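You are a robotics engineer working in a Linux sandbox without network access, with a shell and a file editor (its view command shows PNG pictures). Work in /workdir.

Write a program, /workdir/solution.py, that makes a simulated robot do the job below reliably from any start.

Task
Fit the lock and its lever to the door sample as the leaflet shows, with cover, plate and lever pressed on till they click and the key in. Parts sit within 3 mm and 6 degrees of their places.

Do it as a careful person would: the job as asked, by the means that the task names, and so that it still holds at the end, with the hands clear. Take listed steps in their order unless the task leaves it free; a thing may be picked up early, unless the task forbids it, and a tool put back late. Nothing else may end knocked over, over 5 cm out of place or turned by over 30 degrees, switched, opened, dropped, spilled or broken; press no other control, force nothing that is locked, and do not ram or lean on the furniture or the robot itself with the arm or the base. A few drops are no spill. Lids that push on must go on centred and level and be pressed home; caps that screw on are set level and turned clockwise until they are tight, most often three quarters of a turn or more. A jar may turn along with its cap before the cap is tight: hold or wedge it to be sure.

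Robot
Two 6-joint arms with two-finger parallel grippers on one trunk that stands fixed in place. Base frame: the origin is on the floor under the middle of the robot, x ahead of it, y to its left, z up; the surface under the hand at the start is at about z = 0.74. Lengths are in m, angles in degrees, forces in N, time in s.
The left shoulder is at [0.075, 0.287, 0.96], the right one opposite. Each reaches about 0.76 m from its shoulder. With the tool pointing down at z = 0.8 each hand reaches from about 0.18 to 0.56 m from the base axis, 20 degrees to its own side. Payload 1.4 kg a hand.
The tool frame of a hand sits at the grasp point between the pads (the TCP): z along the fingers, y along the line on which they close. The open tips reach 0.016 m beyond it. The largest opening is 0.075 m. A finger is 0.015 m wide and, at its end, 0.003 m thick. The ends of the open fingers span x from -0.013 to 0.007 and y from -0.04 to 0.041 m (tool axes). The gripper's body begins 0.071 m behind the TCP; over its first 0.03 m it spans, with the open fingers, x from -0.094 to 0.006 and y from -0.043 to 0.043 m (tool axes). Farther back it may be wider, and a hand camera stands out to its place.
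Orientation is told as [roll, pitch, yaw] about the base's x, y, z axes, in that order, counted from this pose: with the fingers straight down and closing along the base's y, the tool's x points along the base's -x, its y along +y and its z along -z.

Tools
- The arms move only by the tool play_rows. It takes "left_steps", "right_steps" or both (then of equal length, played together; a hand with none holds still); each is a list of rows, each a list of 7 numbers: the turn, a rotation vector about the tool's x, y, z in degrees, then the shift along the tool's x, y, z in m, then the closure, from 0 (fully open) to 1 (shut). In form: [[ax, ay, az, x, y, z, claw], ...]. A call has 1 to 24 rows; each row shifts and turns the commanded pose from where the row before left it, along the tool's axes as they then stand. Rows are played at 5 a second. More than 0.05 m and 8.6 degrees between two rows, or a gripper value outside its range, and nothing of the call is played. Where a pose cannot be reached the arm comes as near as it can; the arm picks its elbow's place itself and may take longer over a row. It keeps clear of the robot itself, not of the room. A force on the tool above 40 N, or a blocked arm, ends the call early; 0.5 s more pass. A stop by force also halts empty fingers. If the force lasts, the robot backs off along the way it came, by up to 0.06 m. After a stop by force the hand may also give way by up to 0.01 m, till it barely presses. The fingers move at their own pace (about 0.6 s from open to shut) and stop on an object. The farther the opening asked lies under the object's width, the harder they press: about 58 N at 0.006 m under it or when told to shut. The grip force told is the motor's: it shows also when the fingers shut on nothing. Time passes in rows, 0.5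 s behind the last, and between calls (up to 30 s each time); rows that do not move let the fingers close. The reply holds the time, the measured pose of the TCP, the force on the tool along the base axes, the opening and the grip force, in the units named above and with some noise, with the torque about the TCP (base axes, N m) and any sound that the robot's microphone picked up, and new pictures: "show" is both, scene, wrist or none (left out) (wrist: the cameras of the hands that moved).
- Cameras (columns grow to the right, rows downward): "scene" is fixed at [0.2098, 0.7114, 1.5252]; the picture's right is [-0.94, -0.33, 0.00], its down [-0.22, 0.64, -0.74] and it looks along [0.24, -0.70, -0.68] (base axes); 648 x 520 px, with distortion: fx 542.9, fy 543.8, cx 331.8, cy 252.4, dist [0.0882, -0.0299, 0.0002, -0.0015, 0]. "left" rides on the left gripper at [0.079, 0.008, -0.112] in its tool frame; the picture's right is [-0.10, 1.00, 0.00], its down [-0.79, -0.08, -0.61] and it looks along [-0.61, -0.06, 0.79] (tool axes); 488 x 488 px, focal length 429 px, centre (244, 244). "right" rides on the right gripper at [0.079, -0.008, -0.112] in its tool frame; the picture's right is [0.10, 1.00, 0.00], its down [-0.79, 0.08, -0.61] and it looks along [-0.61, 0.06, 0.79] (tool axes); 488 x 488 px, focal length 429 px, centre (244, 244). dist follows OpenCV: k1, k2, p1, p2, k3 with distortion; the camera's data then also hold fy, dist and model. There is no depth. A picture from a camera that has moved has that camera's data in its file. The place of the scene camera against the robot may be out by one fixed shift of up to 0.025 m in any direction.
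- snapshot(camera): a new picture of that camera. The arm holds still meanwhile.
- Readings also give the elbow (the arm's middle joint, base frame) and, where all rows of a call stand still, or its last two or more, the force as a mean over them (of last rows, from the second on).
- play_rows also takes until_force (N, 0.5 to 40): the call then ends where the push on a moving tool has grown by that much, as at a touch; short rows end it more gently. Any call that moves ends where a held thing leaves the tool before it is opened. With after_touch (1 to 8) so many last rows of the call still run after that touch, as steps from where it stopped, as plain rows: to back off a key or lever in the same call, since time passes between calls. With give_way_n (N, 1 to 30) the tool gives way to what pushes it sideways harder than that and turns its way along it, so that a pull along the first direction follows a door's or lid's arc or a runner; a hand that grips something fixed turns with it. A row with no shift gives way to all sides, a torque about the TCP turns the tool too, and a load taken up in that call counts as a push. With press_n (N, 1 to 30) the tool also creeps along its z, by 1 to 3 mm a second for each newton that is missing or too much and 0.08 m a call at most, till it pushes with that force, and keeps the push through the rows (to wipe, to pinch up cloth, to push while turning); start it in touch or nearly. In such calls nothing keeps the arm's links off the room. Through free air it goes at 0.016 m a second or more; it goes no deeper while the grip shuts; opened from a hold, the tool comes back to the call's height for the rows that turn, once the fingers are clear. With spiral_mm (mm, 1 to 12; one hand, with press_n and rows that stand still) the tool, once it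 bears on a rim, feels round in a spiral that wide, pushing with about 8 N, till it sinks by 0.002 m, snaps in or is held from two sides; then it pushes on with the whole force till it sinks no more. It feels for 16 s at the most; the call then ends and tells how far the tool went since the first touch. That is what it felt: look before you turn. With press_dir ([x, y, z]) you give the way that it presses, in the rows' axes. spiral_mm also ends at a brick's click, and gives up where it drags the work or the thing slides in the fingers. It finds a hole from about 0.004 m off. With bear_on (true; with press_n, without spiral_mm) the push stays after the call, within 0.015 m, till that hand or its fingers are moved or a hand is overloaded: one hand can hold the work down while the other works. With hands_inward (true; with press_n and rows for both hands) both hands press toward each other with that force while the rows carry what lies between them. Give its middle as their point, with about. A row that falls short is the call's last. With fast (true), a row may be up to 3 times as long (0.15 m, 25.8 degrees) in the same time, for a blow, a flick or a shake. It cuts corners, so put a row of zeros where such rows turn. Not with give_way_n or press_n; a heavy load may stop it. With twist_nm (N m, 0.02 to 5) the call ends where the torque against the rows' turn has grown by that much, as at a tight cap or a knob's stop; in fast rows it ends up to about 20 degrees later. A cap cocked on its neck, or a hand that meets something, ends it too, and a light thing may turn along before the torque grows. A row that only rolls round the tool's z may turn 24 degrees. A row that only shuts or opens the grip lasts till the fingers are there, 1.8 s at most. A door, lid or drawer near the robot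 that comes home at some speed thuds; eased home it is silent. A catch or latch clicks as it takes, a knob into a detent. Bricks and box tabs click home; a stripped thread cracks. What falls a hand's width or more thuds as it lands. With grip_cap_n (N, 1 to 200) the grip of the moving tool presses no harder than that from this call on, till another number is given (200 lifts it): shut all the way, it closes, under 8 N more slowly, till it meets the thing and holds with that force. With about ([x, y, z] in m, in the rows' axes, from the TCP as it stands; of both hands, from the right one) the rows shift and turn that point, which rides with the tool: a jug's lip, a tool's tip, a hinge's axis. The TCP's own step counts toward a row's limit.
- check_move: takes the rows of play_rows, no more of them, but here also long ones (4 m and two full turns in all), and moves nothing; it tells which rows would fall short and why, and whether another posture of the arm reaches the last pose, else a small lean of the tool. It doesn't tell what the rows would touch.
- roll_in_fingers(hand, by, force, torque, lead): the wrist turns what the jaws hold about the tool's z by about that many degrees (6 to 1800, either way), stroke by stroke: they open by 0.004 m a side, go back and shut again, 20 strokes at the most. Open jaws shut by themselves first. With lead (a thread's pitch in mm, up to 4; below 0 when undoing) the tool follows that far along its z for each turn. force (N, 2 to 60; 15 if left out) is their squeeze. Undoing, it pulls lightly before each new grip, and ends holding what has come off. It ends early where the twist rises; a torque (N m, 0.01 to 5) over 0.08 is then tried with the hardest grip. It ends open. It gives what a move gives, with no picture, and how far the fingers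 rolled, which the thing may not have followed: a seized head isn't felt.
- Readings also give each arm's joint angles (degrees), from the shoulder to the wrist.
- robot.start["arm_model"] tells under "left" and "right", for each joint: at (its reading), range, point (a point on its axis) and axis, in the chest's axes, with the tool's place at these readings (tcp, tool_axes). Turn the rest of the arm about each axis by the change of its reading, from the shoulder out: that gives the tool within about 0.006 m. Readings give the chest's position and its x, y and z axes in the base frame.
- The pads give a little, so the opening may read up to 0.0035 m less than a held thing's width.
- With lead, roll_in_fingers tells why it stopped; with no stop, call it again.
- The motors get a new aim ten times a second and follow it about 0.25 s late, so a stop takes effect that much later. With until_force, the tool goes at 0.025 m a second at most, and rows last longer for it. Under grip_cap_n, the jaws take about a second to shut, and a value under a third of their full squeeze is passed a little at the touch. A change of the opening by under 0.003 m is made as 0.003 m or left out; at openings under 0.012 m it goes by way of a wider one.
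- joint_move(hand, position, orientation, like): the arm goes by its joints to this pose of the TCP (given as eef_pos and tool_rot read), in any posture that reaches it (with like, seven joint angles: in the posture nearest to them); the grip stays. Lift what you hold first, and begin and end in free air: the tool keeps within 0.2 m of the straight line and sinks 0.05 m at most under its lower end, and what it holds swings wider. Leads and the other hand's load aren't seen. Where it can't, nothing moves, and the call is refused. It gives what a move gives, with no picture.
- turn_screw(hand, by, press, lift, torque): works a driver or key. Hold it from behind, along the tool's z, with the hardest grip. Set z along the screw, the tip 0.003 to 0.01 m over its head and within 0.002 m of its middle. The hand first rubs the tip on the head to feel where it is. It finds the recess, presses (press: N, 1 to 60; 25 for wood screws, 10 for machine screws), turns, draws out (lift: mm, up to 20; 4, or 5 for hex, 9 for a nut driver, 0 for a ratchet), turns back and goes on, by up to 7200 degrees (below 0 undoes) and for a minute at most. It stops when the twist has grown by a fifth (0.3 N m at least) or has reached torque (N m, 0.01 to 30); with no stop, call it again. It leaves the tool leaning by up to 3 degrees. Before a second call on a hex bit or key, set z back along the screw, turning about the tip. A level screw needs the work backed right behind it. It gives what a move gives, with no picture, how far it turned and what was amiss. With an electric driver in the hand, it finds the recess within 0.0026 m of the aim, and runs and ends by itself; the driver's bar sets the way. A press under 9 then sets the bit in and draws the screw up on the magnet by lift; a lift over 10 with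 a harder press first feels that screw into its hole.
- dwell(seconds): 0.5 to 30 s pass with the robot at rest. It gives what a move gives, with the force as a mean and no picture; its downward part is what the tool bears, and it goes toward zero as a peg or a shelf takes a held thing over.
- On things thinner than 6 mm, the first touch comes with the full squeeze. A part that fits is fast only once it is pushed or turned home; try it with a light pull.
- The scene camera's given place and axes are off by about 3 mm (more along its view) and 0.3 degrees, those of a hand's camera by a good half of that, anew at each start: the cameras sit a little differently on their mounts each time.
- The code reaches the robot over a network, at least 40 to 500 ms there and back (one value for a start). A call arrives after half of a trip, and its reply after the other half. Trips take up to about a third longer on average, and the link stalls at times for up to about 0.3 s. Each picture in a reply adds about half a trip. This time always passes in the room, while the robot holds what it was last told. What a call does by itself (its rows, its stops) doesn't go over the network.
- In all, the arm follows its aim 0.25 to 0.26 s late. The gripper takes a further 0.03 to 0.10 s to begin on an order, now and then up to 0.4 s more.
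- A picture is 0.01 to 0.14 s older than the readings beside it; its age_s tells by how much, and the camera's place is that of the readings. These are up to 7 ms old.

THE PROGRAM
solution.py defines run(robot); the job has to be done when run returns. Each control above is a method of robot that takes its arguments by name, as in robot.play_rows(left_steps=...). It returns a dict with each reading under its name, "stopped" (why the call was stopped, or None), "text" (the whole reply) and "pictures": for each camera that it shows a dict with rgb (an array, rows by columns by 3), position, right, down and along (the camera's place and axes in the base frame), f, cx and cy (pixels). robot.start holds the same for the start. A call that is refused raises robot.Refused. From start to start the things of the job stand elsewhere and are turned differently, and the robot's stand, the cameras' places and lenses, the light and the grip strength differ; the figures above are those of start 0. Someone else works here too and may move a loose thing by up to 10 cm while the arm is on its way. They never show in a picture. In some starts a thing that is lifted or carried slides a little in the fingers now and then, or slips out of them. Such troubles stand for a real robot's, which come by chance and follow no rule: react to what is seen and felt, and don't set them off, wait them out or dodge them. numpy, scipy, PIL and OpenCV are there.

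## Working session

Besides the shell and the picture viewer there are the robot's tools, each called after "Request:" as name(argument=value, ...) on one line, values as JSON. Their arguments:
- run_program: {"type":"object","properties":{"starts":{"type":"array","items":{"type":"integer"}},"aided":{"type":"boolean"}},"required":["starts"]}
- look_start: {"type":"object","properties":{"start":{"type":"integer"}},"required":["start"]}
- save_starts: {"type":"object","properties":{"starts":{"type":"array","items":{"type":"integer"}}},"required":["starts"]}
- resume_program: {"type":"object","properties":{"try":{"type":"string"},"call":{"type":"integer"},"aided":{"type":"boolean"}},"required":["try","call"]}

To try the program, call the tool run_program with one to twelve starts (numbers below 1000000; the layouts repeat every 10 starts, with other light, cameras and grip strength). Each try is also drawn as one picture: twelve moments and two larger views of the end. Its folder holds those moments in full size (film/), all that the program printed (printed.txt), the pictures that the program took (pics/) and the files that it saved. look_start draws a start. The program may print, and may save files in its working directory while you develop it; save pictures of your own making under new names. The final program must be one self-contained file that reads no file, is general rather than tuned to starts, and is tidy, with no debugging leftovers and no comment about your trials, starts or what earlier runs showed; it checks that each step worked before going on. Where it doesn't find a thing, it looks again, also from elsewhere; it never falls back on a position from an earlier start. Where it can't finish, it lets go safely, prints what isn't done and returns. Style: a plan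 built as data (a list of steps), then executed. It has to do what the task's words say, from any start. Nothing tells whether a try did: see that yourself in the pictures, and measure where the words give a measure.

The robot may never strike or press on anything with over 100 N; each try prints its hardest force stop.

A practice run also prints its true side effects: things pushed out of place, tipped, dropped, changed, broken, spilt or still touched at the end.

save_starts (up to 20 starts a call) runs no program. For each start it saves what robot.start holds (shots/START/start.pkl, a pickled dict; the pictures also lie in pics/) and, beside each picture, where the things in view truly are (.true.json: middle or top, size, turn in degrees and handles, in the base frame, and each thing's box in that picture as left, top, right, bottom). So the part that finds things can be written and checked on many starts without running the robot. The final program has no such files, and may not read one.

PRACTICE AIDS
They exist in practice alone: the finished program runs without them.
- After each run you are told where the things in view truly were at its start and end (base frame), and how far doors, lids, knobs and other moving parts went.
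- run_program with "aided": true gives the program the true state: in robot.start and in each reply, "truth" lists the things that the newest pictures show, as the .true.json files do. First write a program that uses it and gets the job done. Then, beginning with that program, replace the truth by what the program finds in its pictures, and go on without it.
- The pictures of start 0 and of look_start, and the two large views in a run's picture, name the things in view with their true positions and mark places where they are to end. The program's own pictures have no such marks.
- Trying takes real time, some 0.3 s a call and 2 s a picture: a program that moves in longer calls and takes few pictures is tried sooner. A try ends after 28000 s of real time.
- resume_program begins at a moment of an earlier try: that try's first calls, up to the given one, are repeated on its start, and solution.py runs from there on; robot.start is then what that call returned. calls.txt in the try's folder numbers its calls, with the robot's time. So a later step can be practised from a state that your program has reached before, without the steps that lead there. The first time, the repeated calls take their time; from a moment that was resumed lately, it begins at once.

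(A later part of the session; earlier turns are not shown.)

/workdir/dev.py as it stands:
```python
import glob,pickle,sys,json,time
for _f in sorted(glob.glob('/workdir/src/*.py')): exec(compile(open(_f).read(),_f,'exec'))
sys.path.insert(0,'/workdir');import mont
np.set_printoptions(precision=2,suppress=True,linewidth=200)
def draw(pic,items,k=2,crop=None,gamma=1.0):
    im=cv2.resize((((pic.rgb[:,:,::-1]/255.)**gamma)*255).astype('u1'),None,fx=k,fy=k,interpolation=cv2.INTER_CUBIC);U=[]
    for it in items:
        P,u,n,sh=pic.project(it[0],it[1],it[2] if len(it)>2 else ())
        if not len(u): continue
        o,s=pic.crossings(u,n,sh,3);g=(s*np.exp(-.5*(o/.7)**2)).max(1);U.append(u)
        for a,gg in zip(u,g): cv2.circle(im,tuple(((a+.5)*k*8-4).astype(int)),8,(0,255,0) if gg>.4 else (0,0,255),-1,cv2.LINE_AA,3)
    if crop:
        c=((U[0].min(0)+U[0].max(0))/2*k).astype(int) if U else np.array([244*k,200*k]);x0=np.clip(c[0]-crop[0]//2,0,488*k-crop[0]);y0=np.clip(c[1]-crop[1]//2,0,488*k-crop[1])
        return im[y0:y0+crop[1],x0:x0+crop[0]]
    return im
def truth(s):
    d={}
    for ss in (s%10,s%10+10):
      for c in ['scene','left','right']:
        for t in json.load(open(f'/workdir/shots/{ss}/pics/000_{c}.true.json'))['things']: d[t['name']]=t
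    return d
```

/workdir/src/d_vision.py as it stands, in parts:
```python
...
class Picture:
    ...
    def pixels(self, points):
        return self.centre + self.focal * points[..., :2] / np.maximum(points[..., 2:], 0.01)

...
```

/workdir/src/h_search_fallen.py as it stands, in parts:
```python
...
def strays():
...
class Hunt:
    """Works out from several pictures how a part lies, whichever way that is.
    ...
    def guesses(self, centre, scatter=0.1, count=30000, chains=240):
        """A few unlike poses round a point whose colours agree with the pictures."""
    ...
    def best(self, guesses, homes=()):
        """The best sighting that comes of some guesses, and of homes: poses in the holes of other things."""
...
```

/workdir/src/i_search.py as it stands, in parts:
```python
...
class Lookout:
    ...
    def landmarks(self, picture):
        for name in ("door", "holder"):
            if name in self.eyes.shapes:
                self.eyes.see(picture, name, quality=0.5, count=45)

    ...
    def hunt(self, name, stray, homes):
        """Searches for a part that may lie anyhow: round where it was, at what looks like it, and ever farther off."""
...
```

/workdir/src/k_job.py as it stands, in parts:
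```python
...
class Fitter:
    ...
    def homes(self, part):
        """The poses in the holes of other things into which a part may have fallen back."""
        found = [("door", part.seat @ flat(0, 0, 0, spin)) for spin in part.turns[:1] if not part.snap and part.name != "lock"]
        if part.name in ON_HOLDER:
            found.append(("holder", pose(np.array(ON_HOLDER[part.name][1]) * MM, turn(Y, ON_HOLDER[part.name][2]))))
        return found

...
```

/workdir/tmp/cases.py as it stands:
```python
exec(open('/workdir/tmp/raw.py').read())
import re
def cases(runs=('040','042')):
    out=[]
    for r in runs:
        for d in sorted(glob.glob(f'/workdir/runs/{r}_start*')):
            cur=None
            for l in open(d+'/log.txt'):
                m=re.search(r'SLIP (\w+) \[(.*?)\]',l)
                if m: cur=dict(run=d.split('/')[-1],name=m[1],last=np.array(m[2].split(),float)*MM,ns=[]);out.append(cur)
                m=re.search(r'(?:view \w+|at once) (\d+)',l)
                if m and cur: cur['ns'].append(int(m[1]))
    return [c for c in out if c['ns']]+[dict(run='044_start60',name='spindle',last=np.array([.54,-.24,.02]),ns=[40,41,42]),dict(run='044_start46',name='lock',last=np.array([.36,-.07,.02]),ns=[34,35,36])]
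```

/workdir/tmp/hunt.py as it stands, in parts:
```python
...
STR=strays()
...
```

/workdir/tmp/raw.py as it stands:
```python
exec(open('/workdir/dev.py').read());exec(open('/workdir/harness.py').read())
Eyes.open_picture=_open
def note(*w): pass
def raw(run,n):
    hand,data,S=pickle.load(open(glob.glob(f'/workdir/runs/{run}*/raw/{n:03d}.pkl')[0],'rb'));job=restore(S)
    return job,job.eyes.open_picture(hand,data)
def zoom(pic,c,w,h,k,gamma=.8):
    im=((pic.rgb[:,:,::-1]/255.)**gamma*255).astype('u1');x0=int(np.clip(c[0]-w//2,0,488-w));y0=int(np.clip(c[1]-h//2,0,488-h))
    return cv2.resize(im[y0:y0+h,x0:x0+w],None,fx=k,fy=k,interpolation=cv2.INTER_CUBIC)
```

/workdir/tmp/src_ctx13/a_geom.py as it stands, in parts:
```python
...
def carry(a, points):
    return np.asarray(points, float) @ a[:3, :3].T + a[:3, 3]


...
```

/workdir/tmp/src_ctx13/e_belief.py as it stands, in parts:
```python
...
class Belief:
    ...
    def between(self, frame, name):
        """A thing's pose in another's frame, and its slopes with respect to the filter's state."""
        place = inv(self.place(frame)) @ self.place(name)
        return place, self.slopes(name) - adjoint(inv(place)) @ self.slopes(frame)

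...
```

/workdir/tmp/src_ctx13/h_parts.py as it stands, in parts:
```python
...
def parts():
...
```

```bash
cd /workdir && grep -n "HUNT\|TROUBLE\|DROP\|CHECKPOINT" runs/059_start112/log.txt | cut -c1-160; grep -n "pic" runs/059_start112/log.txt | awk '{print $4}' | uniq | tr '\n' ' '; ls -la --time-style=full-iso runs/059_start112/raw | awk '{print $7,$9}' | tail -32; ls -la --time-style=full-iso runs/059_start112/; cat tmp/hunt.py | head -40
```

```text
27:141.8 CHECKPOINT 38 survey
38:161.8 CHECKPOINT 49 held lock
62:205.2 CHECKPOINT 75 lock
76:234.3 CHECKPOINT 91 held cylinder
77:236.1 DROP cylinder 3
78:236.1 TROUBLE the cylinder slipped out of the fingers
79:250.8 HUNT cylinder [ 531.5 -138.6   47. ] [ 0. -0. 10.] merit 0 q 0.00 clear 0 afloat 0.0 proof 1.0 door
83:268.1 HUNT cylinder [ 500.4 -185.4   82.9] [ 9.  -4.1  1.3] merit 0 q 0.00 clear 0 afloat 0.0 proof 1.0 None
86:283.9 HUNT cylinder [ 252.9 -519.1   34. ] [ -0.  -0. -10.] merit 0 q 0.00 clear 0 afloat 0.0 proof 1.0 None
90:302.3 HUNT cylinder [ 347.3 -213.1   34.8] [  0.5  -0.6 -10. ] merit 0 q 0.00 clear 0 afloat 0.0 proof 1.0 None
93:320.8 HUNT cylinder [ 277.7 -446.4   35.3] [1.4 1.1 9.8] merit 0 q 0.00 clear 0 afloat 0.0 proof 1.0 None
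95:331.9 HUNT cylinder [ 550.8 -140.   102.5] [ -0.7  -0.3 -10. ] merit 0 q 0.00 clear 0 afloat 0.0 proof 1.0 None
98:343.4 HUNT cylinder [509.5 -44.   99.6] [ 4.8 -4.   7.8] merit 0 q 0.00 clear 0 afloat 0.0 proof 1.0 None
102:357.3 HUNT cylinder [ 183.1 -362.    35.4] [-0.5  1.  -9.9] merit 0 q 0.00 clear 0 afloat 0.0 proof 1.0 None
105:370.1 HUNT cylinder [464.7 -39.3  88.5] [0.6 1.1 9.9] merit 6 q 0.57 clear 1 afloat -0.2 proof 0.0 None
108:386.7 HUNT cylinder [464.2 -39.3  88.4] [0.9 2.1 9.7] merit 6 q 0.58 clear 1 afloat 0.0 proof 0.0 None
111:400.7 HUNT cylinder [ 680.3 -517.2   23.1] [-6.5  3.6  6.6] merit -19 q 0.36 clear 0 afloat -6.7 proof -1.5 None
115:423.6 HUNT cylinder [ 163.8 -528.8   12. ] [-9.7  1.9  1.4] merit 0 q 0.00 clear 0 afloat 0.0 proof 1.0 None
118:443.8 HUNT cylinder [539.2  84.5  19.6] [-9.5  0.7  3.1] merit 0 q 0.00 clear 0 afloat 0.0 proof 1.0 None
122:466.8 HUNT cylinder [ 193.2 -435.    35.5] [ 2.  -0.8 -9.8] merit 0 q 0.00 clear 0 afloat 0.0 proof 1.0 None
125:487.0 HUNT cylinder [ 197.1 -258.8   34. ] [ -0.   0. -10.] merit 0 q 0.00 clear 0 afloat 0.0 proof 1.0 None
1 2 3 4 5 6 7 8 9 10 r l r l r l r 11:49:17.640467690 028.pkl
11:49:20.018827151 029.pkl
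11:49:35.304494394 030.pkl
11:49:41.304099955 031.pkl
11:49:55.471159798 032.pkl
11:50:00.486867746 033.pkl
11:50:14.874341789 034.pkl
11:50:20.754988073 035.pkl
11:50:32.043130807 036.pkl
11:50:36.774969541 037.pkl
11:50:46.821616787 038.pkl
11:50:50.019651974 039.pkl
11:51:04.370343877 040.pkl
11:51:07.682536198 041.pkl
11:51:20.723340575 042.pkl
11:51:24.191165116 043.pkl
11:51:32.654345070 044.pkl
11:51:35.966345209 045.pkl
11:51:50.009649783 046.pkl
11:51:54.950346010 047.pkl
11:52:10.196492531 048.pkl
11:52:13.418673856 049.pkl
11:52:31.978757771 050.pkl
11:52:37.715821275 051.pkl
11:52:53.743525439 052.pkl
11:53:00.541121761 053.pkl
11:53:12.449486898 054.pkl
11:53:17.916556179 055.pkl
11:53:38.957582518 056.pkl
11:53:43.217881435 057.pkl
11:53:53.991191401 058.pkl
11:53:58.207274927 059.pkl
total 1796
drwxr-xr-x   6 agent agent    4096 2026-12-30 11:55:11.426354297 +0000 .
drwxr-xr-x 155 agent agent    4096 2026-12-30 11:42:04.438321103 +0000 ..
-rw-r--r--   1 agent agent    3686 1970-01-01 00:00:00.000000000 +0000 calls.txt
-rw-r--r--   1 agent agent  126497 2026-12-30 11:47:51.445656558 +0000 ck_38.pkl
-rw-r--r--   1 agent agent  127148 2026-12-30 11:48:07.298573987 +0000 ck_49.pkl
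-rw-r--r--   1 agent agent  127031 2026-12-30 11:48:46.575842771 +0000 ck_75.pkl
-rw-r--r--   1 agent agent  127493 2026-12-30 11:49:06.259565330 +0000 ck_91.pkl
drwxr-xr-x   2 agent agent    4096 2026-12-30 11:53:58.190351208 +0000 dbg
drwxr-xr-x   2 agent agent    4096 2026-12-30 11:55:10.746354268 +0000 film
-rw-r--r--   1 agent agent 1271811 1970-01-01 00:00:00.000000000 +0000 film.png
-rw-r--r--   1 agent agent    8539 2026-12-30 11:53:58.942351240 +0000 log.txt
drwxr-xr-x   2 agent agent    4096 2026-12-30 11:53:57.890727680 +0000 pics
-rw-r--r--   1 agent agent       0 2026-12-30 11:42:03.606321068 +0000 printed.txt
drwxr-xr-x   2 agent agent    4096 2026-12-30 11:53:58.202351209 +0000 raw
-rw-r--r--   1 agent agent    1190 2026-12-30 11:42:03.259912157 +0000 solution.py
exec(open('/workdir/tmp/cases.py').read())
STR=strays()
def setup(c):
    H=None
    for n in c['ns']:
        job,p=raw(c['run'],n);job.lookout.landmarks(p)
        job.eyes.shapes.pop(c['name'],None)
        if H is None: H=Hunt(job.eyes,c['name'],STR[c['name']])
        H.eyes=job.eyes;H.add(p)
    return H,job
if __name__=='__main__':
  C=cases();ims=[]
  for i in map(int,sys.argv[1:]):
    c=C[i];H,job=setup(c);t=time.time();G=H.guesses(c['last'],.1);t1=time.time();S=H.best(G)
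    pickle.dump(S.place,open('/workdir/tmp/found%d.pkl'%i,'wb'))
    print(i,c['name'],'%.0f+%.0fs'%(t1-t,time.time()-t1),(carry(S.place,H.shape.middle)*1000).round(),'up',S.place[2,:3].round(2),'afl %.1f'%(S.afloat*1e3),'m %.0f q %.2f clear %d/%d proof %.1f'%(S.merit,S.quality,S.clear,len(H.views),S.proof),S.convincing(),flush=True)
    V=sorted(H.views,key=lambda v:-len(v[0].project(H.shape,v[1]@S.place,v[2])[0]))[:1]
    k=1 if c['name']=='lock' else 2
    for v in V:
        im=draw(v[0],[(H.shape,v[1]@S.place,v[2])],k,(320,320),.7).copy();cv2.putText(im,str(i),(280,20),0,.7,(0,255,255),2);ims.append(im)
  mont.mont(ims,'tmp/m%s.png'%sys.argv[1],5,1)
```

```bash
cd /workdir && free -m; cat /sys/fs/cgroup/memory.max /sys/fs/cgroup/memory.peak /sys/fs/cgroup/memory.events 2>/dev/null; ulimit -a | grep -i "mem\|cpu"; cat > tmp/t11.py <<'E'
exec(open('/workdir/tmp/hunt.py').read().split("if __name__")[0])
import resource
H=None
for n in range(27,60):
    job,p=raw('059_start112',n);job.lookout.landmarks(p);last=carry(job.belief.between('table','cylinder')[0],STR['cylinder'].shape.middle)*(1,1,0);job.eyes.shapes.pop('cylinder',None)
    if H is None: H=Hunt(job.eyes,'cylinder',STR['cylinder'])
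    H.eyes=job.eyes;H.add(p)
    if n in(29,45,57,59):
        t=time.time();S=H.best(H.guesses(last),job.homes(job.parts['cylinder']));print(n,(carry(S.place,H.shape.middle)*1000).round(),'m %.0f q %.2f clear %d'%(S.merit,S.quality,S.clear),'%.1fs'%(time.time()-t),resource.getrusage(0).ru_maxrss/1e3,'MB',flush=True)
E
python tmp/t11.py
```

```text
               total        used        free      shared  buff/cache   available
Mem:            3984         361        3639          13         215        3622
Swap:              0           0           0
max locked memory           (kbytes, -l) 8192
max memory size             (kbytes, -m) unlimited
cpu time                   (seconds, -t) unlimited
virtual memory              (kbytes, -v) unlimited
29 [ 531. -139.   47.] m 0 q 0.00 clear 0 4.1s 321.896 MB
45 [ 572. -439.  131.] m -42 q 0.26 clear 0 5.9s 860.548 MB
57 [ 677. -480.   24.] m -1 q 0.40 clear 0 7.6s 1258.292 MB
59 [ 692. -473.   17.] m -6 q 0.39 clear 0 7.9s 1321.58 MB
```

```bash
cd /workdir && grep -n "DROP" -A75 runs/059_start113/log.txt | grep -v "settle\| door \| holder " | cut -c1-170 | head -70; cat tmp/crop.py
```

```text
249:458.7 DROP plate 8
250-458.7 TROUBLE the plate slipped out of the fingers
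252-466.6   pic 54 r rest 0.75/96 s18 [ 3.  -1.4  1.   0.   0.2 -0.5]
257-487.9 HUNT plate [407.9 -77.3   3.9] [ 0.1  0.1 10. ] merit 167 q 0.76 clear 3 afloat -0.3 proof 1.0 None
258-499.2 CALL 230 dwell {'seconds': 0.5} F [-0.7, 0.5, -0.4] 
259-499.2 CHECKPOINT 230 found plate
260-499.2 TAKE plate right 12.241752647203842 [ 3.7  2.1 -9.1] 0.054
262-502.7   pic 57 r plate 0.72/166 s0 [ 0.2  0.2 -0.3 -0.8  0.  -0.1]
264-505.5   pic 58 r plate 0.69/165 s1 [ 0.2  0.4 -0.1  0.2 -0.1 -0. ]
267-511.1   pic 59 r plate 0.69/165 s1 [ 0.4  0.3 -0.1  0.1  0.1 -0.2]
269-514.2 closed 52.5 54.0 [ 0.4  0.   0.1 -0.   0.1 -0.1]
271-516.0   pic 60 r plate 0.76/145 s1 [ 0.7  0.4  0.9  0.1 -0.1  0.4]
272-516.0 in hand [1.5 0.  0.7 0.2 0.2 0.2] 0.17319449403979065
273-518.2 CALL 242 dwell {'seconds': 0.5} F [0.7, 0.6, -1.4] 
274-518.2 CHECKPOINT 242 held plate
276-522.4   pic 61 r plate 0.79/145 s1 [ 0.1  0.1 -0.1  0.1 -0.1  0.3]
281-526.1   pic 62 r plate 0.78/145 s0 [ 0.1  0.1 -0.1  0.1 -0.   0.2]
285-528.2   pic 63 r plate 0.77/144 s0 [ 0.   0.  -0.   0.  -0.   0.1]
288-536.1   off [-0.7  1.8  7.4] [-12.    0.1   0.1]
289-537.8   off [ 0.6 -0.5  5.9] [-12.3  -0.2  -0.2]
290-540.0   off [ 0.1 -1.3  0.2] [-0.7 -0.1 -0.1]
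291-540.0   off [ 0.1 -1.3  0.2] [-0.7 -0.1 -0.1]
292-540.0   off [ 0.1 -1.3  0.2] [-0.7 -0.1 -0.1]
293-543.2   shove 12
294-543.2   off [0.3 0.8 0.6] [ 0.2 -0.5  0. ]
295-546.7   shove 16
296-546.7   off [ 0.5 -0.3  0.4] [ 0.2 -0.2 -0.1]
297-550.4   shove 20
298-550.4   off [ 0.5 -0.   1.2] [ 0.4 -0.5 -0.1]
299-554.7   shove 24
300-554.7   off [ 0.3 -0.4  0.6] [ 0.2 -0.3 -0.1]
301-559.0   shove 28
302-559.0   off [ 0.4 -0.3  0.5] [ 0.2 -0.5 -0.1]
303-562.7 CALL 265 play_rows {} F [0.5, 0.4, 1.7] stopped in row 7 (right hand): the arm was blocked; the commanded pose is now the measured one
304-562.7   shove 32
305-562.7   off [ 1.5  1.  -0.6] [ 0.4 -0.5 -0. ]
306-566.9 CALL 267 play_rows {} F [-1.6, -2.2, 4.2] stopped in row 9 (right hand): the arm was blocked; the commanded pose is now the measured one
307-566.9   shove 35
308-566.9 AGAIN
310-573.5   pic 64 r plate 0.78/144 s0 [ 0.1  0.1  0.4 -0.4  0.8  0. ]
315-578.8   pic 65 r plate 0.79/143 s0 [ 0.   0.  -0.   0.  -0.1  0.1]
320-582.2   pic 66 r plate 0.78/144 s0 [ 0.  0. -0.  0.  0.  0.]
323-586.4   off [ 0.7  2.6 11.1] [-11.7  -0.3  -0.2]
324-588.1   off [-0.  -0.3  7.8] [-12.6  -0.3  -0.5]
# crop.py run name n1 n2 ... : crops of debug pictures round a thing
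exec(open('/workdir/tmp/raw.py').read())
run,name=sys.argv[1:3];ims=[];W=int(os.environ.get('W',300))
for n in map(int,sys.argv[3:]):
    job,p=raw(run,n);B=job.belief
    pl=B.between(p.camera,name)[0];sh=job.strays[name].shape if name in job.strays else job.eyes.shapes[name]
    c=p.pixels(carry(pl,[sh.middle]))[0]*2
    im=cv2.imread(glob.glob(f'runs/{run}*/dbg/{n:03d}.jpg')[0])
    x0,y0=np.clip(c-W//2,0,976-W).astype(int);im=cv2.resize(im[y0:y0+W,x0:x0+W],(360,360));cv2.putText(im,str(n),(3,14),0,.5,(0,255,255));ims.append(im)
k=min(4,len(ims));ims+=[ims[0]*0]*(-len(ims)%k)
cv2.imwrite('tmp/m.png',np.vstack([np.hstack(ims[i:i+k]) for i in range(0,len(ims),k)]))
```

```bash
cd /workdir && grep -n "def plate_shape" -B22 -A22 src/c_models.py; cat tmp/drop.py
```

```text
107-
108-
109-def rose_shape():
110-    """Origin: the middle of the upper face."""
111-    s = Shape()
112-    s.disc(24.9, 7.8)
113-    s.arc((0, 0, 0), 6.2, Z, step=1.5)
114-    s.arc((0, 0, -7.8), 7.3, -Z, step=2.5)
115-    for x in (-19, 19):
116-        s.rod((x, 0, -17), (x, 0, -7.8), 3, step=1.2)
117-    return s
118-
119-
120-def cover_shape():
121-    """Origin: the middle of the upper face."""
122-    s = Shape()
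123-    s.cup(27, 8.9, 1.7)
124-    for z, face in ((0, Z), (-1.2, -Z)):
125-        s.arc((0, 0, z), 6.3, face, shade=1, step=1.3)
126-    return s
127-
128-
129:def plate_shape():
130-    """Origin: the middle of the upper face."""
131-    s = Shape()
132-    s.cup(27, 8.9, 1.7)
133-    for z, face in ((0, Z), (-1.2, -Z)):
134-        s.keyhole((0, 8.1, z), 9, 5.5, 25.2, face)
135-    return s
136-
137-
138-def lever_shape():
139-    """Origin: the mouth of the socket."""
140-    s = Shape()
141-    s.arc((0, 0, 0), 9.5, -Z, wall=True, step=1.0)
142-    s.square((0, 0, 0), 4.2, -Z)
143-    s.rod((0, 0, 0), (0, 0, 40.4), 9.5)
144-    angles = np.radians(np.arange(0, 360, 9))[:, None]
145-    out = np.cos(angles) * X + np.sin(angles) * Y
146-    s.samples(9.5 * out + 30.3 * Z, np.cross(Z, out), out, out)
147-    angles = np.radians(np.arange(7.5, 90, 15))[:, None]
148-    s.tube((10, 0, 40.4) + 10 * (np.sin(angles) * Z - np.cos(angles) * X), np.cos(angles) * Z + np.sin(angles) * X, 9.5)
149-    s.solid([(x, y, z) for y in (-7, 7) for x, z in ((-5, 40), (5, 40), (10, 45), (10, 55), (0, 49))])
150-    s.rod((10, 0, 50.4), (122.2, 0, 50.4), 9.5, step=4)
151-    s.arc((122.2, 0, 50.4), 9.5, X, wall=True, step=1.0)
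# dev hook: lets go of a held part at a given row of its next travel
Dev.drop={}
_follow=Arms.follow
def follow(A,hand,path,*a,**k):
    name=A.held[hand]
    if name in Dev.drop and len(path)>8 and sys._getframe(1).f_code.co_name=='travel':
        row=min(Dev.drop.pop(name),len(path)-3);send=A.robot.play_rows;aims=[]
        class R:
            def __getattr__(s,k): return getattr(robot,k)
            def play_rows(s,**kw):
                rows=[list(r) for r in kw[hand+'_steps']]
                for r in rows[row-1:]: r[6]=max(0,1-(A.width[hand]+.03)/.075)
                r=send(**{hand+'_steps':rows});r['stopped']='the thing left the tool';log('DROP',name,row);return r
        robot=A.robot;A.robot=R()
        try: return _follow(A,hand,path[:row+1],*a,**k)
        finally: A.robot=robot
    return _follow(A,hand,path,*a,**k)
Arms.follow=follow
Dev.force=set()
_put=Fitter.put_in
def put_in(job,part,choice):
    if part.name in Dev.force: Dev.force.discard(part.name);raise Setback('forced lay-down')
    return _put(job,part,choice)
Fitter.put_in=put_in
Dev.nodrag=0
_relay=Planner.relay
def relay(P,part,firsts,may_return=True):
    if Dev.nodrag and not any(P.arms.held.values()) and may_return: Dev.nodrag-=1;return None
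    return _relay(P,part,firsts,may_return)
Planner.relay=relay
```

```bash
cd /workdir && W=300 python tmp/crop.py 059_start113 plate 52 53 55 56 57 59 60 63; cat > tmp/rawcrop.py <<'E'
# rawcrop.py run name n1 n2 ... : crops of the unmarked pictures round a thing
exec(open('/workdir/tmp/raw.py').read())
run,name=sys.argv[1:3];ims=[];W=int(os.environ.get('W',150))
for n in map(int,sys.argv[3:]):
    job,p=raw(run,n);B=job.belief
    pl=B.between(p.camera,name)[0];sh=job.strays[name].shape if name in job.strays else job.eyes.shapes[name]
    c=p.pixels(carry(pl,[sh.middle]))[0]
    im=cv2.resize(zoom(p,c,W,W,1),(360,360),interpolation=cv2.INTER_CUBIC);cv2.putText(im,str(n),(3,14),0,.5,(0,255,255));ims.append(im)
k=min(4,len(ims));ims+=[ims[0]*0]*(-len(ims)%k)
cv2.imwrite('tmp/m2.png',np.vstack([np.hstack(ims[i:i+k]) for i in range(0,len(ims),k)]))
E
W=200 python tmp/rawcrop.py 059_start113 plate 52 53 57 58 59 60 63 66
```

```text
(no output)
```

View /workdir/tmp/m2.png

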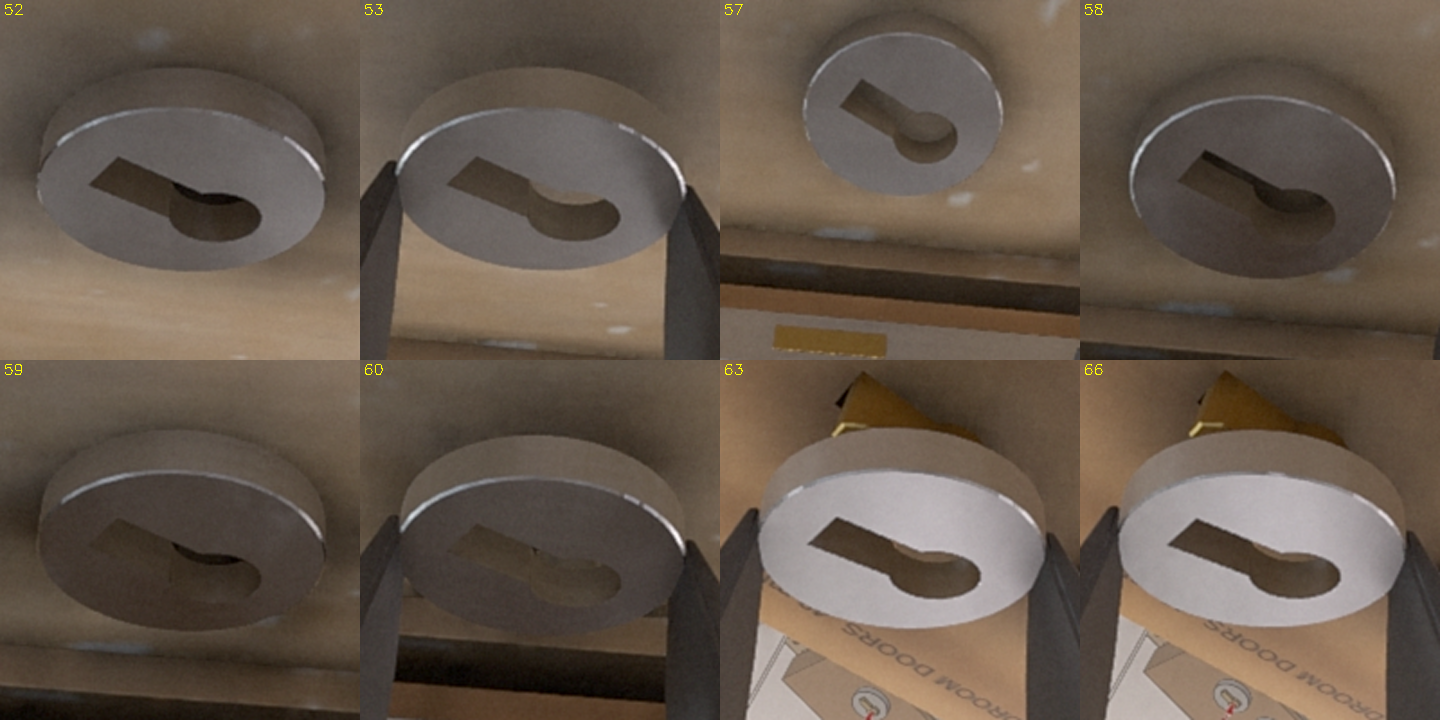

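```bash
cd /workdir && grep -n "under\|SLIP" runs/040_start6*/log.txt | grep -i "plate\|cover" | cut -c1-150; grep -n "def cup" -A14 src/b_shape.py;  grep -n "def keyhole" -A16 src/b_shape.py; grep -n "plate" tmp/cases.py
```

```text
runs/040_start60/log.txt:40:190.1 under cover 24
runs/040_start60/log.txt:42:197.8 under cover 25
runs/040_start60/log.txt:44:204.9 under cover 26
runs/040_start60/log.txt:46:218.8 SLIP cover [444. 139. 848.] low 98.0
runs/040_start63/log.txt:66:204.9 SLIP cover [518. 116. 864.] low 114.0
runs/040_start64/log.txt:43:123.4 SLIP plate [384. 214. 858.] low 109.0
runs/040_start66/log.txt:77:252.9 SLIP plate [465. -57. 845.] low 92.0
runs/040_start67/log.txt:57:163.6 SLIP cover [497. -76. 932.] low 183.0
130:    def cup(self, radius, height, wall):
131-        """A disc that is open below."""
132-        self.disc(radius, height, 1.0)
133-        self.arc((0, 0, -height), radius - wall, -Z, step=2.5)
134-        self.hollow = True
135-
136-    def core(self, count):
137-        """So many points a little way in from the shape's outlines."""
138-        places, _, first, second = self.edges[:, :12].reshape(-1, 4, 3).transpose(1, 0, 2)
139-        points = np.vstack([(places - 0.002 * (first + second))[(first * second).sum(1) < 0.9], self.tubes[:, :3]])
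140-        return spaced(points, count)
141-
142-    def unshaded(self):
143-        """A copy whose holes may look light or dark."""
144-        other = copy(self)
56:    def keyhole(self, centre, radius, half_width, length, face=Z):
57-        """The rim of a cylinder's profile: a round end at the centre and a blade toward -y."""
58-        half = np.arcsin(half_width / radius)
59-        root = -radius * np.cos(half)
60-        self.arc(centre, radius, face, span=(np.degrees(half) - 90, 270 - np.degrees(half)), step=1.5, shade=1)
61-        outline = [(-half_width, root, 0), (-half_width, -length, 0), (half_width, -length, 0), (half_width, root, 0)]
62-        self.rim([np.add(centre, p) for p in outline[::int(face[2])]], face, 1.5, shade=1, closed=False)
63-
64-    def solid(self, points):
65-        points = np.array(points, float) * MM
66-        hull = ConvexHull(points)
67-        self.solids.append(hull.equations[np.unique(hull.equations.round(6), axis=0, return_index=True)[1]])
68-        ends = points[hull.simplices], points[np.roll(hull.simplices, 1, axis=1)]
69-        cloud = np.linspace(*ends, 2 + int(np.ptp(points, axis=0).max() / 0.005)).reshape(-1, 3)
70-        cells = np.unique(np.round(cloud / 0.006).astype(int) @ (1, 1000, 1000000), return_index=True)[1]
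71-        self.cloud = np.vstack([self.cloud, points, cloud[cells]])
72-        self.low, self.high = self.cloud.min(0), self.cloud.max(0)
```

```bash
cd /workdir && grep -n "held plate" -A32 runs/059_start104/log.txt | grep -v "settle\| door \| holder " | cut -c1-150 | tail -32; echo; grep -n "held plate" -A50 runs/059_start102/log.txt | grep -v "settle\| door \| holder \|pic" | cut -c1-170 | tail -32;
```

```text
269-487.0 HUNT plate [385.2 233.3   4.5] [ 0.1  0.2 10. ] merit 209 q 0.85 clear 3 afloat 0.1 proof 1.0 None
270-498.0 CALL 262 dwell {'seconds': 0.5} F [-0.3, 0.6, 0.4] 
271-498.0 CHECKPOINT 262 found plate
272-505.1 TAKE plate right 15.888669801374851 [ 2.   7.4 -6.4] 0.054
273-514.1   pic 65 r plate 0.78/167 s0 [ 0.1 -1.4 -0.1 -0.6  0.5 -0.1]
274-516.4   pic 66 r plate 0.79/167 s1 [-0.7 -1.6 -0.  -0.2 -0.   0. ]
277-521.0   pic 67 r plate 0.79/167 s1 [-0.3 -0.1 -0.2 -0.2  0.   0.1]
279-523.0 closed 52.4 54.0 [ 0.5  0.  -0.2 -0.2 -0.1 -0.1]
280-528.1   pic 68 r plate 0.88/147 s0 [-0.1 -0.  -0.4 -0.2  0.   0. ]
281-528.1 in hand [ 0.2 -0.1 -0.4 -0.2 -0.3 -0. ] 0.3540739428254527
282-529.8 CALL 278 dwell {'seconds': 0.5} F [0.0, 2.3, -0.7] 
283:529.8 CHECKPOINT 278 held plate
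285-536.4   pic 69 r plate 0.86/147 s1 [ 0.   0.6 -0.1  0.1  0.1  0. ]
290-540.5   pic 70 r plate 0.79/148 s0 [-0.1 -0.1  0.   0.1 -0.   0.1]
294-542.3   pic 71 r plate 0.81/147 s0 [-0.1 -0.1  0.   0.  -0.   0.1]
298-548.3   off [-0.8  1.6  7.8] [-12.5   0.3  -0.2]
299-549.8   off [ 0.6 -0.6  5.9] [-12.8   0.3  -0.5]
300-551.9   off [ 0.3 -0.2  2. ] [-0.5  0.1 -0.3]
301-551.9   off [ 0.3 -0.2  2. ] [-0.5  0.1 -0.3]
302-551.9   off [ 0.3 -0.2  2. ] [-0.5  0.1 -0.3]
303-554.6   shove 12
304-554.6   off [ 1.9 -0.4  1.1] [-0.4 -0.3 -0.3]
305-557.7   shove 16
306-557.7   off [1.6 0.4 1.4] [-0.1 -0.4 -0.1]
307-561.7   shove 20
308-561.7   off [1.5 0.8 1.9] [-0.  -0.4  0. ]
309-565.6 CALL 301 play_rows {} F [-1.7, 0.7, 5.9] heard: snap
310-565.6   shove 24
312-571.9   pic 72 r plate 0.72/145 s1 [ 0.1 -0.5  0.4  0.4 -0.  -0.3]
313-571.9   off [ 0.2 -0.   0.3] [ 0.3 -0.  -0.3]
314-573.7 CALL 307 dwell {'seconds': 0.5} F [0.8, 0.3, -0.1] 
315-573.7 CHECKPOINT 307 plate

337:694.1 CHECKPOINT 342 held plate
350-714.7   off [-0.5  2.   8.3] [-12.5   0.5   0.2]
351-716.1   off [-0.  -2.1  6.6] [-13.5   0.3   0.1]
352-718.2   off [ 0.6 -0.8  1.8] [-0.5  0.4  0.3]
353-718.2   off [ 0.6 -0.8  1.8] [-0.5  0.4  0.3]
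354-718.2   off [ 0.6 -0.8  1.8] [-0.5  0.4  0.3]
355-720.9   shove 12
356-720.9   off [ 0.6 -0.3  2.7] [-0.   0.4  0.1]
357-724.0   shove 16
358-724.0   off [0.9 0.2 2.7] [ 0.2  0.  -0.1]
359-727.1   shove 20
360-727.1   off [-0.1  0.3  1.7] [ 0.   0.2 -0.3]
361-730.9   shove 24
362-730.9   off [0.3 0.1 2.3] [-0.1  0.4 -0.3]
363-734.8   shove 28
364-734.8   off [-0.4 -1.6  0.8] [-0.   0.6  0.1]
365-738.6   shove 32
366-738.6   off [-0.1 -0.8  1.9] [-0.2  0.7 -0.3]
367-741.8 CALL 369 play_rows {} F [4.5, 1.8, 1.7] stopped in row 6 (right hand): the arm was blocked (hand on something outside); the commanded pose is now the measured o
368-741.8   shove 35
369-741.8 AGAIN
385-758.0   off [-0.7  1.7  8.1] [-12.2   0.3  -0. ]
386-759.5   off [-0.5 -1.5  6.2] [-12.5   0.2  -0.3]
387-761.5   off [ 0.2 -1.   2.2] [-0.3  0.1  0.2]
```

```bash
cd /workdir && grep -n "DROP\|HUNT\|TROUBLE" runs/059_start102/log.txt | cut -c1-150; sed -n 388,480p runs/059_start102/log.txt | grep -v "settle\| door \| holder \|pic" | cut -c1-170 | head -50; echo ALL; for d in runs/058_start* runs/059_start*; do echo -n "$d: "; awk '/held plate/{f=1} f&&/snap/{print "snap@", last, s; exit} f&&/ off /{last=$0; sub(/.*off/,"",last); sub(/\] .*/,"]",last)} f&&/shove/{s=$3}' $d/log.txt | tr '\n' ' '; echo; done
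```

```text
39:169.4 DROP lock 4
40:169.4 TROUBLE the lock slipped out of the fingers
46:195.7 HUNT lock [437.1 208.   31.4] [-0.  0. 10.] merit 250 q 0.67 clear 3 afloat 0.5 proof 1.0 None
89:289.0 TROUBLE the right hand cannot reach where it is needed
103:345.9 HUNT lock [ 491.5 -129.4   73.2] [-0.1 -0.1 10. ] merit 356 q 0.70 clear 3 afloat 0.0 proof 1.0 table
599:1022.2 DROP key 4
600:1022.2 TROUBLE the key slipped out of the fingers
605:1049.9 HUNT key [ 473.6 -466.4   33.1] [-10.   -0.2   0. ] merit 185 q 0.78 clear 3 afloat 0.0 proof 1.0 None
634:1091.6 TROUBLE the fingers did not close on the key
638:1124.3 HUNT key [ 494.5 -470.8   31.6] [-10.    0.3  -0. ] merit 187 q 0.76 clear 3 afloat -0.9 proof 1.0 None
761.5   off [ 0.2 -1.   2.2] [-0.3  0.1  0.2]
761.5   off [ 0.2 -1.   2.2] [-0.3  0.1  0.2]
764.2   shove 12
764.2   off [ 0.1 -1.1  2.2] [ 0.6 -0.1 -0.3]
767.3   shove 16
767.3   off [ 0.2 -1.   2.2] [ 0.6  0.2 -0.3]
770.3   shove 20
770.3   off [ 0.6 -0.6  1.8] [ 0.6  0.1 -0.6]
774.2   shove 24
774.2   off [-0.4 -0.8  1.7] [ 0.5  0.3 -0.5]
778.1   shove 28
778.1   off [ 0.1 -0.3  1.7] [ 0.7 -0.1 -0.5]
781.5 CALL 397 play_rows {} F [3.3, 1.2, 0.1] stopped in row 7 (right hand): the arm was blocked (hand on something outside); the commanded pose is now the measured one
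781.5   shove 32
781.5   off [-0.2  2.1  3.7] [ 2.3  0.6 -1. ]
784.7 CALL 399 play_rows {} F [0.2, -0.4, 0.4] stopped in row 6 (right hand): the arm was blocked (hand on something outside); the commanded pose is now the measured one
784.7   shove 35
784.7 AGAIN
800.9   off [ 0.2  2.3 11.4] [-12.1  -0.2  -0.1]
802.4   off [-0.8 -3.1  8.7] [-13.1   0.2  -0.4]
804.6   off [ 0.7 -2.3  3.9] [-0.3 -0.1 -0.1]
804.6   off [ 0.7 -2.3  3.9] [-0.3 -0.1 -0.1]
804.6   off [-0.5 -2.3  3.9] [-0.3 -0.1 -0.1]
807.2   shove 12
807.2   off [-0.  -1.   2.3] [ 0.   0.  -0.3]
810.3   shove 16
810.3   off [0.3 0.5 3.1] [ 0.5 -0.   0.1]
813.4   shove 20
813.4   off [-0.6 -0.   1.2] [ 0.4  0.4 -0.7]
817.2   shove 24
817.2   off [-0.7 -0.1  1.5] [ 0.4  0.4 -0.6]
821.1   shove 28
821.1   off [-0.  -1.6  1.7] [ 0.3  0.4 -0.7]
825.0   shove 32
825.0   off [ 0.  -1.5  1.6] [ 0.3  0.1 -0.7]
828.2 CALL 429 play_rows {} F [-0.6, 1.0, 0.0] stopped in row 6 (right hand): the arm was blocked (hand on something outside); the commanded pose is now the measured one
828.2   shove 35
828.2 AGAIN
842.9   off [-1.5  0.9  7.2] [-12.1   0.4   0. ]
844.4   off [-0.7 -2.3  6.3] [-13.    0.1  -0.1]
846.5   off [-1.6 -1.6  0.6] [-0.3  0.5  0.3]
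846.5   off [-1.6 -1.6  0.6] [-0.3  0.5  0.3]
846.5   off [-0.4 -1.6  0.6] [-0.3  0.5  0.3]
849.3   shove 12
849.3   off [ 0.7 -1.4  2.9] [ 0.2 -0.1 -0.2]
852.4   shove 16
852.4   off [ 0.6 -0.6  2.6] [ 0.2 -0.  -0.3]
855.5   shove 20
855.5   off [ 0.4 -0.   1.8] [ 0.4  0.  -0.2]
859.3   shove 24
ALL
runs/058_start100: snap@  [0.8 1.1 2.6] 16 
runs/058_start101: 
runs/058_start90: snap@  [1.  1.4 2.1] 20 
runs/058_start91: snap@  [ 2.5 -0.4  3.2] 16 
runs/058_start92: snap@  [ 1.  -0.4  2.5] 12 
runs/058_start93: snap@  [0.7 0.5 1.8] 16 
runs/058_start94: snap@  [2.3 0.7 0.9] 12 
runs/058_start95: snap@  [1.4 0.8 2.6] 16 
runs/058_start96: snap@  [0.9 0.4 3. ] 20 
runs/058_start97: snap@  [3.  1.6 3.1] 24 
runs/058_start98: snap@  [3.1 0.9 3.6] 20 
runs/058_start99: snap@  [0.8 0.8 1.4] 12 
runs/059_start102: snap@  [ 0.3 -0.6  2.8] 16 
runs/059_start103: snap@  [2.  0.6 2. ] 16 
runs/059_start104: snap@  [1.5 0.8 1.9] 20 
runs/059_start105: 
runs/059_start106: snap@  [ 1.  -0.   2.9] 20 
runs/059_start107: snap@  [2.3 2.4 2.6] 20 
runs/059_start108: snap@  [1.9 0.4 2.1] 20 
runs/059_start109: snap@  [1.9 1.4 1.9] 20 
runs/059_start110: snap@  [2.4 0.6 2.6] 20 
runs/059_start111: snap@  [1.7 0.6 3.1] 16 
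runs/059_start112: 
runs/059_start113: 
```

```bash
cd /workdir && cat > solution.py <<'E'
def run(robot):
    print([t for t in robot.start.get("truth", [])])
    r = robot.snapshot(camera="scene")
    for t in r["truth"]:
        if "plate" in str(t) or "cover" in str(t): print(t)
E
sed -n 324,700p runs/059_start113/log.txt | grep "off\|AGAIN\|TROUBLE\|HUNT\|heard\|SETB" | awk '{ if ($2=="off") {l=$0} else {print l; print $0} }' | cut -c1-150 | head -40
```

```text
613.5   off [0.6 0.4 1.3] [ 0.3 -0.5 -0.1]
617.9 AGAIN
665.0   off [1.1 0.3 1.5] [ 0.1 -0.4 -0. ]
669.5 AGAIN
713.6   off [0.6 0.  1.1] [ 0.2 -0.4 -0. ]
718.0 AGAIN
762.1   off [0.6 0.7 1.2] [ 0.3 -0.3  0.2]
766.5 AGAIN
811.3   off [2.9 1.2 0.9] [ 0.6 -0.9 -0.1]
815.7 AGAIN
811.3   off [2.9 1.2 0.9] [ 0.6 -0.9 -0.1]
821.8 TROUBLE the plate does not go in
811.3   off [2.9 1.2 0.9] [ 0.6 -0.9 -0.1]
881.6 HUNT plate [276.3  -5.7   3.6] [ 0.1 -0.  10. ] merit 208 q 0.79 clear 3 afloat 0.0 proof 1.0 table
966.6   off [ 1.  -0.   1.4] [-0.  -0.1  0.1]
971.2 AGAIN
1016.5   off [ 0.5 -0.   0.7] [ 0.4 -0.6 -0. ]
1020.8 AGAIN
1066.2   off [1.1 0.  1.1] [ 0.4 -0.7  0.2]
1070.6 AGAIN
1115.8   off [1.2 0.3 1.1] [ 0.6 -0.7 -0.2]
1120.2 AGAIN
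1161.6   off [0.8 0.2 0.8] [ 0.2 -0.1 -0.1]
1166.0 AGAIN
```

Request:
resume_program(try="059_start113", call=230, aided=true)

```text
start 113: the program ran to its end; ended at 500 s after 1 calls; force stops 0; side effects: none; picture: runs/060_start113/film.png
truly, at the start (base frame, m): mortise lock middle [0.61, 0.215, 0.771], turned -94.0 degrees; lock cylinder middle [0.596, -0.238, 0.774], turned -128.0 degrees; square spindle middle [0.437, -0.283, 0.791], turned -88.0 degrees; handle rose middle [0.507, -0.295, 0.769], turned -88.0 degrees; door key middle [0.442, -0.417, 0.772], turned -88.0 degrees; rose cover middle [0.458, 0.278, 0.745], turned 146.0 degrees; keyhole plate middle [0.345, -0.101, 0.744], turned -118.0 degrees; door lever middle [0.558, -0.413, 0.798], turned -88.0 degrees; fittings holder middle [0.479, -0.356, 0.768], turned -88.0 degrees
truly, at the end (base frame, m): mortise lock middle [0.509, -0.055, 0.786], turned -90.0 degrees; lock cylinder middle [0.529, -0.105, 0.786], turned -90.0 degrees; square spindle middle [0.53, -0.024, 0.798], turned -90.0 degrees; door key middle [0.441, -0.418, 0.772], turned -88.0 degrees; rose cover middle [0.53, -0.025, 0.812], turned 72.0 degrees; keyhole plate middle [0.422, -0.085, 0.744], turned -120.0 degrees; door lever middle [0.558, -0.413, 0.798], turned -88.0 degrees; fittings holder middle [0.479, -0.356, 0.768], turned -88.0 degrees; drain grate middle [0.431, 0.485, 0.76], turned -90.0 degrees; grate rest middle [0.431, 0.485, 0.749], turned -90.0 degrees; door lock leaflet middle [0.777, -0.168, 0.873], turned -91.0 degrees; dip tube middle [0.535, 0.482, 0.761], turned -90.0 degrees; drain frame middle [0.435, 0.615, 0.76], turned -90.0 degrees; trap cup middle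 [0.542, 0.565, 0.772], turned -90.0 degrees
[{'name': 'mortise lock', 'centre': [0.509, -0.055, 0.786], 'size': [0.235, 0.091, 0.02], 'yaw': -90.0, 'tilt': 0, 'foot_top_z': [0.776, 0.796]}, {'name': 'lock cylinder', 'centre': [0.529, -0.105, 0.786], 'size': [0.033, 0.017, 0.068], 'yaw': -90.0, 'tilt': 0, 'foot_top_z': [0.752, 0.82]}, {'name': 'square spindle', 'centre': [0.53, -0.024, 0.798], 'size': [0.008, 0.008, 0.092], 'yaw': -90.0, 'tilt': 0, 'foot_top_z': [0.752, 0.844]}, {'name': 'handle rose', 'centre': [0.53, -0.025, 0.806], 'size': [0.05, 0.05, 0.018], 'yaw': -90.0, 'tilt': 0, 'foot_top_z': [0.797, 0.815]}, {'name': 'door key', 'centre': [0.441, -0.418, 0.772], 'size': [0.025, 0.006, 0.056], 'yaw': -88.0, 'tilt': 0, 'foot_top_z': [0.744, 0.8]}, {'name': 'rose cover', 'centre': [0.53, -0.025, 0.812], 'size': [0.054, 0.054, 0.009], 'yaw': 72.0, 'tilt': 0, 'foot_top_z': [0.807, 0.816]}, {'name': 'keyhole plate', 'centre': [0.422, -0.085, 0.744], 'size': [0.054, 0.054, 0.009], 'yaw': -120.0, 'tilt': 180, 'foot_top_z': [0.74, 0.749]}, {'name': 'door lever', 'centre': [0.558, -0.413, 0.798], 'size': [0.019, 0.132, 0.06], 'yaw': -88.0, 'tilt': 2, 'foot_top_z': [0.766, 0.83]}, {'name': 'fittings holder', 'centre': [0.479, -0.356, 0.768], 'size': [0.2, 0.14, 0.056], 'yaw': -88.0, 'tilt': 0, 'foot_top_z': [0.74, 0.796]}, {'name': 'door lock leaflet', 'centre': [0.777, -0.168, 0.873], 'size': [0.42, 0.193, 0.265], 'yaw': -91.0, 'tilt': 0, 'foot_top_z': [0.74, 1.005]}, {'name': 'dip tube', 'centre': [0.535, 0.482, 0.761], 'size': [0.055, 0.055, 0.042], 'yaw': -90.0, 'tilt': 0, 'foot_top_z': [0.74, 0.782]}, {'name': 'drain frame', 'centre': [0.435, 0.615, 0.76], 'size': [0.105, 0.105, 0.04], 'yaw': -90.0, 'tilt': 0, 'foot_top_z': [0.74, 0.78]}, {'name': 'trap cup', 'centre':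 [0.542, 0.565, 0.772], 'size': [0.055, 0.055, 0.065], 'yaw': -90.0, 'tilt': 0, 'foot_top_z': [0.74, 0.805]}]
{'name': 'rose cover', 'centre': [0.53, -0.025, 0.812], 'size': [0.054, 0.054, 0.009], 'yaw': 72.0, 'tilt': 0, 'foot_top_z': [0.807, 0.816]}
{'name': 'keyhole plate', 'centre': [0.422, -0.085, 0.744], 'size': [0.054, 0.054, 0.009], 'yaw': -120.0, 'tilt': 180, 'foot_top_z': [0.74, 0.749]}
```

```bash
cd /workdir && sed -n 322,349p runs/059_start102/log.txt | grep -v "settle\| door \| holder " | cut -c1-170; sed -n 349,520p runs/059_start102/log.txt | grep " plate \|AGAIN\|heard" | cut -c1-150; grep -h "TAKE plate" runs/058*/log.txt runs/059*/log.txt | cut -c1-100;  W=420 python tmp/crop.py 059_start102 plate 75 76 77 78 79 80 81 84
```

```text
666.2   pic 77 l cover 0.63/122 s1 [-0.5  0.   0.7 -0.1 -0.5 -0. ]
666.2   off [-0.1 -0.   0.5] [-0.3 -0.3 -0. ]
668.0 CALL 327 dwell {'seconds': 0.5} F [0.7, 0.3, -0.4] 
668.0 CHECKPOINT 327 cover
675.7 TAKE plate right 14.62194900910034 [ 0.   2.6 -9.7] 0.054
682.8   pic 78 r plate 0.83/141/0.94 s6 [ 0.5  3.  -0.2  0.4 -0.1 -0.1]
684.9   pic 79 r plate 0.69/155/0.92 s7 [-0.8 -0.  -0.4 -0.4  0.1 -0.1]
689.1   pic 80 r plate 0.71/156/0.88 s1 [ 0.1  0.5  0.6  0.1 -0.1  0. ]
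691.0 closed 52.5 54.0 [ 0.4 -0.  -0.3  0.2 -0.2  0. ]
692.6   pic 81 r plate 0.70/139 s1 [-0.   0.3  1.1  0.2  0.7 -0. ]
692.6 in hand [-0.  -0.1  0.5 -0.4 -0.3 -0.1] 1.8424882361469836
694.1 CALL 342 dwell {'seconds': 0.5} F [-0.1, 0.6, -0.8] 
694.1 CHECKPOINT 342 held plate
707.6   pic 82 r plate 0.69/139 s2 [-0.  -0.1 -0.3  0.5  0.3  0. ]
709.4   pic 83 r plate 0.70/135 s1 [ 0.  -0.1 -0.3  0.2  0.   0. ]
711.3   pic 84 r plate 0.67/137 s0 [ 0.  -0.1 -0.3  0.1  0.   0. ]
741.8 AGAIN
747.3   pic 85 r plate 0.71/139 s0 [ 0.  -0.1 -0.1  0.4 -0.1  0.2]
750.3   pic 86 r plate 0.71/137 s0 [-0.  -0.  -0.   0.2 -0.1 -0.1]
752.8   pic 87 r plate 0.71/137 s0 [-0.  -0.   0.   0.1 -0.   0. ]
784.7 AGAIN
790.3   pic 88 r plate 0.71/138 s0 [ 0.   0.2  0.2 -0.2  0.   0. ]
794.0   pic 89 r plate 0.70/136 s0 [ 0.  -0.1 -0.1  0.   0.  -0. ]
797.6   pic 90 r plate 0.71/137 s0 [ 0.  -0.  -0.1 -0.1 -0.1 -0. ]
828.2 AGAIN
833.6   pic 91 r plate 0.70/139 s0 [0.  0.1 0.2 0.3 0.2 0. ]
835.1   pic 92 r plate 0.71/137 s0 [ 0.  -0.  -0.1 -0.1  0.  -0. ]
838.6   pic 93 r plate 0.70/137 s0 [ 0.  -0.1 -0.2 -0.1 -0.1 -0. ]
870.2 AGAIN
875.6   pic 94 r plate 0.71/139 s0 [-0.   0.1  0.1  0.4 -0.1  0.1]
877.2   pic 95 r plate 0.71/137 s0 [-0.  -0.1 -0.1  0.  -0.1 -0.1]
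879.7   pic 96 r plate 0.70/137 s0 [ 0.  -0.1 -0.1  0.1 -0.1  0. ]
910.1 AGAIN
915.4   pic 97 r plate 0.70/139 s0 [0.  0.1 0.2 0.2 0.2 0.2]
918.1   pic 98 r plate 0.71/137 s0 [-0.  -0.  -0.1  0.1 -0.  -0.1]
920.6   pic 99 r plate 0.71/137 s0 [ 0.  -0.  -0.1 -0.  -0.1  0. ]
363.6 TAKE plate right 13.96100600238874 [ 2.5  4.3 -8.7] 0.054
410.2 TAKE plate right 13.953995153521738 [ 2.5  4.3 -8.7] 0.054
343.0 TAKE plate left 34.34531036057502 [ -0.9   0.  -10. ] 0.054
388.1 TAKE plate right 12.67913591850629 [ 4.8  1.3 -8.7] 0.054
517.5 TAKE plate right 14.56965233320049 [ 0.   2.6 -9.7] 0.054
410.8 TAKE plate right 12.133831947078331 [ 3.7  2.1 -9.1] 0.054
427.3 TAKE plate right 14.420454849862637 [ 1.1  4.1 -9.1] 0.054
359.9 TAKE plate right 16.172841735443807 [ 2.   7.4 -6.4] 0.054
385.9 TAKE plate right 12.707305722227975 [ 4.8  1.3 -8.7] 0.054
386.7 TAKE plate right 12.446857031366473 [ 3.7  2.1 -9.1] 0.054
322.4 TAKE plate right 14.92488232140262 [ 6.2 -1.7 -7.7] 0.054
406.0 TAKE plate right 14.30905325673024 [ 5.6  3.2 -7.7] 0.054
340.8 TAKE plate right 12.206370589355235 [ 3.7  2.1 -9.1] 0.054
675.7 TAKE plate right 14.62194900910034 [ 0.   2.6 -9.7] 0.054
487.3 TAKE plate right 12.110198942023327 [ 3.7  2.1 -9.1] 0.054
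429.0 TAKE plate right 16.193102657136865 [ 2.   7.4 -6.4] 0.054
505.1 TAKE plate right 15.888669801374851 [ 2.   7.4 -6.4] 0.054
506.7 TAKE plate right 12.50185129062616 [ 3.7  2.1 -9.1] 0.054
651.2 TAKE plate right 14.79580357142692 [ 6.8 -1.8 -7.1] 0.054
531.7 TAKE plate right 14.318880159472414 [ 5.6  3.2 -7.7] 0.054
632.6 TAKE plate right 12.209605751654989 [ 3.7  2.1 -9.1] 0.054
498.9 TAKE plate right 13.918600857042655 [ 2.5  4.3 -8.7] 0.054
540.5 TAKE plate left 34.333145590668465 [ -0.9   0.  -10. ] 0.054
590.4 TAKE plate right 12.670146422096957 [ 4.8  1.3 -8.7] 0.054
436.2 TAKE plate right 12.109992607583113 [ 3.7  2.1 -9.1] 0.054
499.2 TAKE plate right 12.241752647203842 [ 3.7  2.1 -9.1] 0.054
899.1 TAKE plate right 12.456874995471308 [ 3.7  2.1 -9.1] 0.054
1298.3 TAKE plate right 12.361419583025238 [ 3.7  2.1 -9.1] 0.054
1700.0 TAKE plate right 12.374104349520621 [ 3.7  2.1 -9.1] 0.054
2108.7 TAKE plate right 12.290653282636647 [ 3.7  2.1 -9.1] 0.054
2528.7 TAKE plate right 12.465465244335997 [ 3.7  2.1 -9.1] 0.054
```

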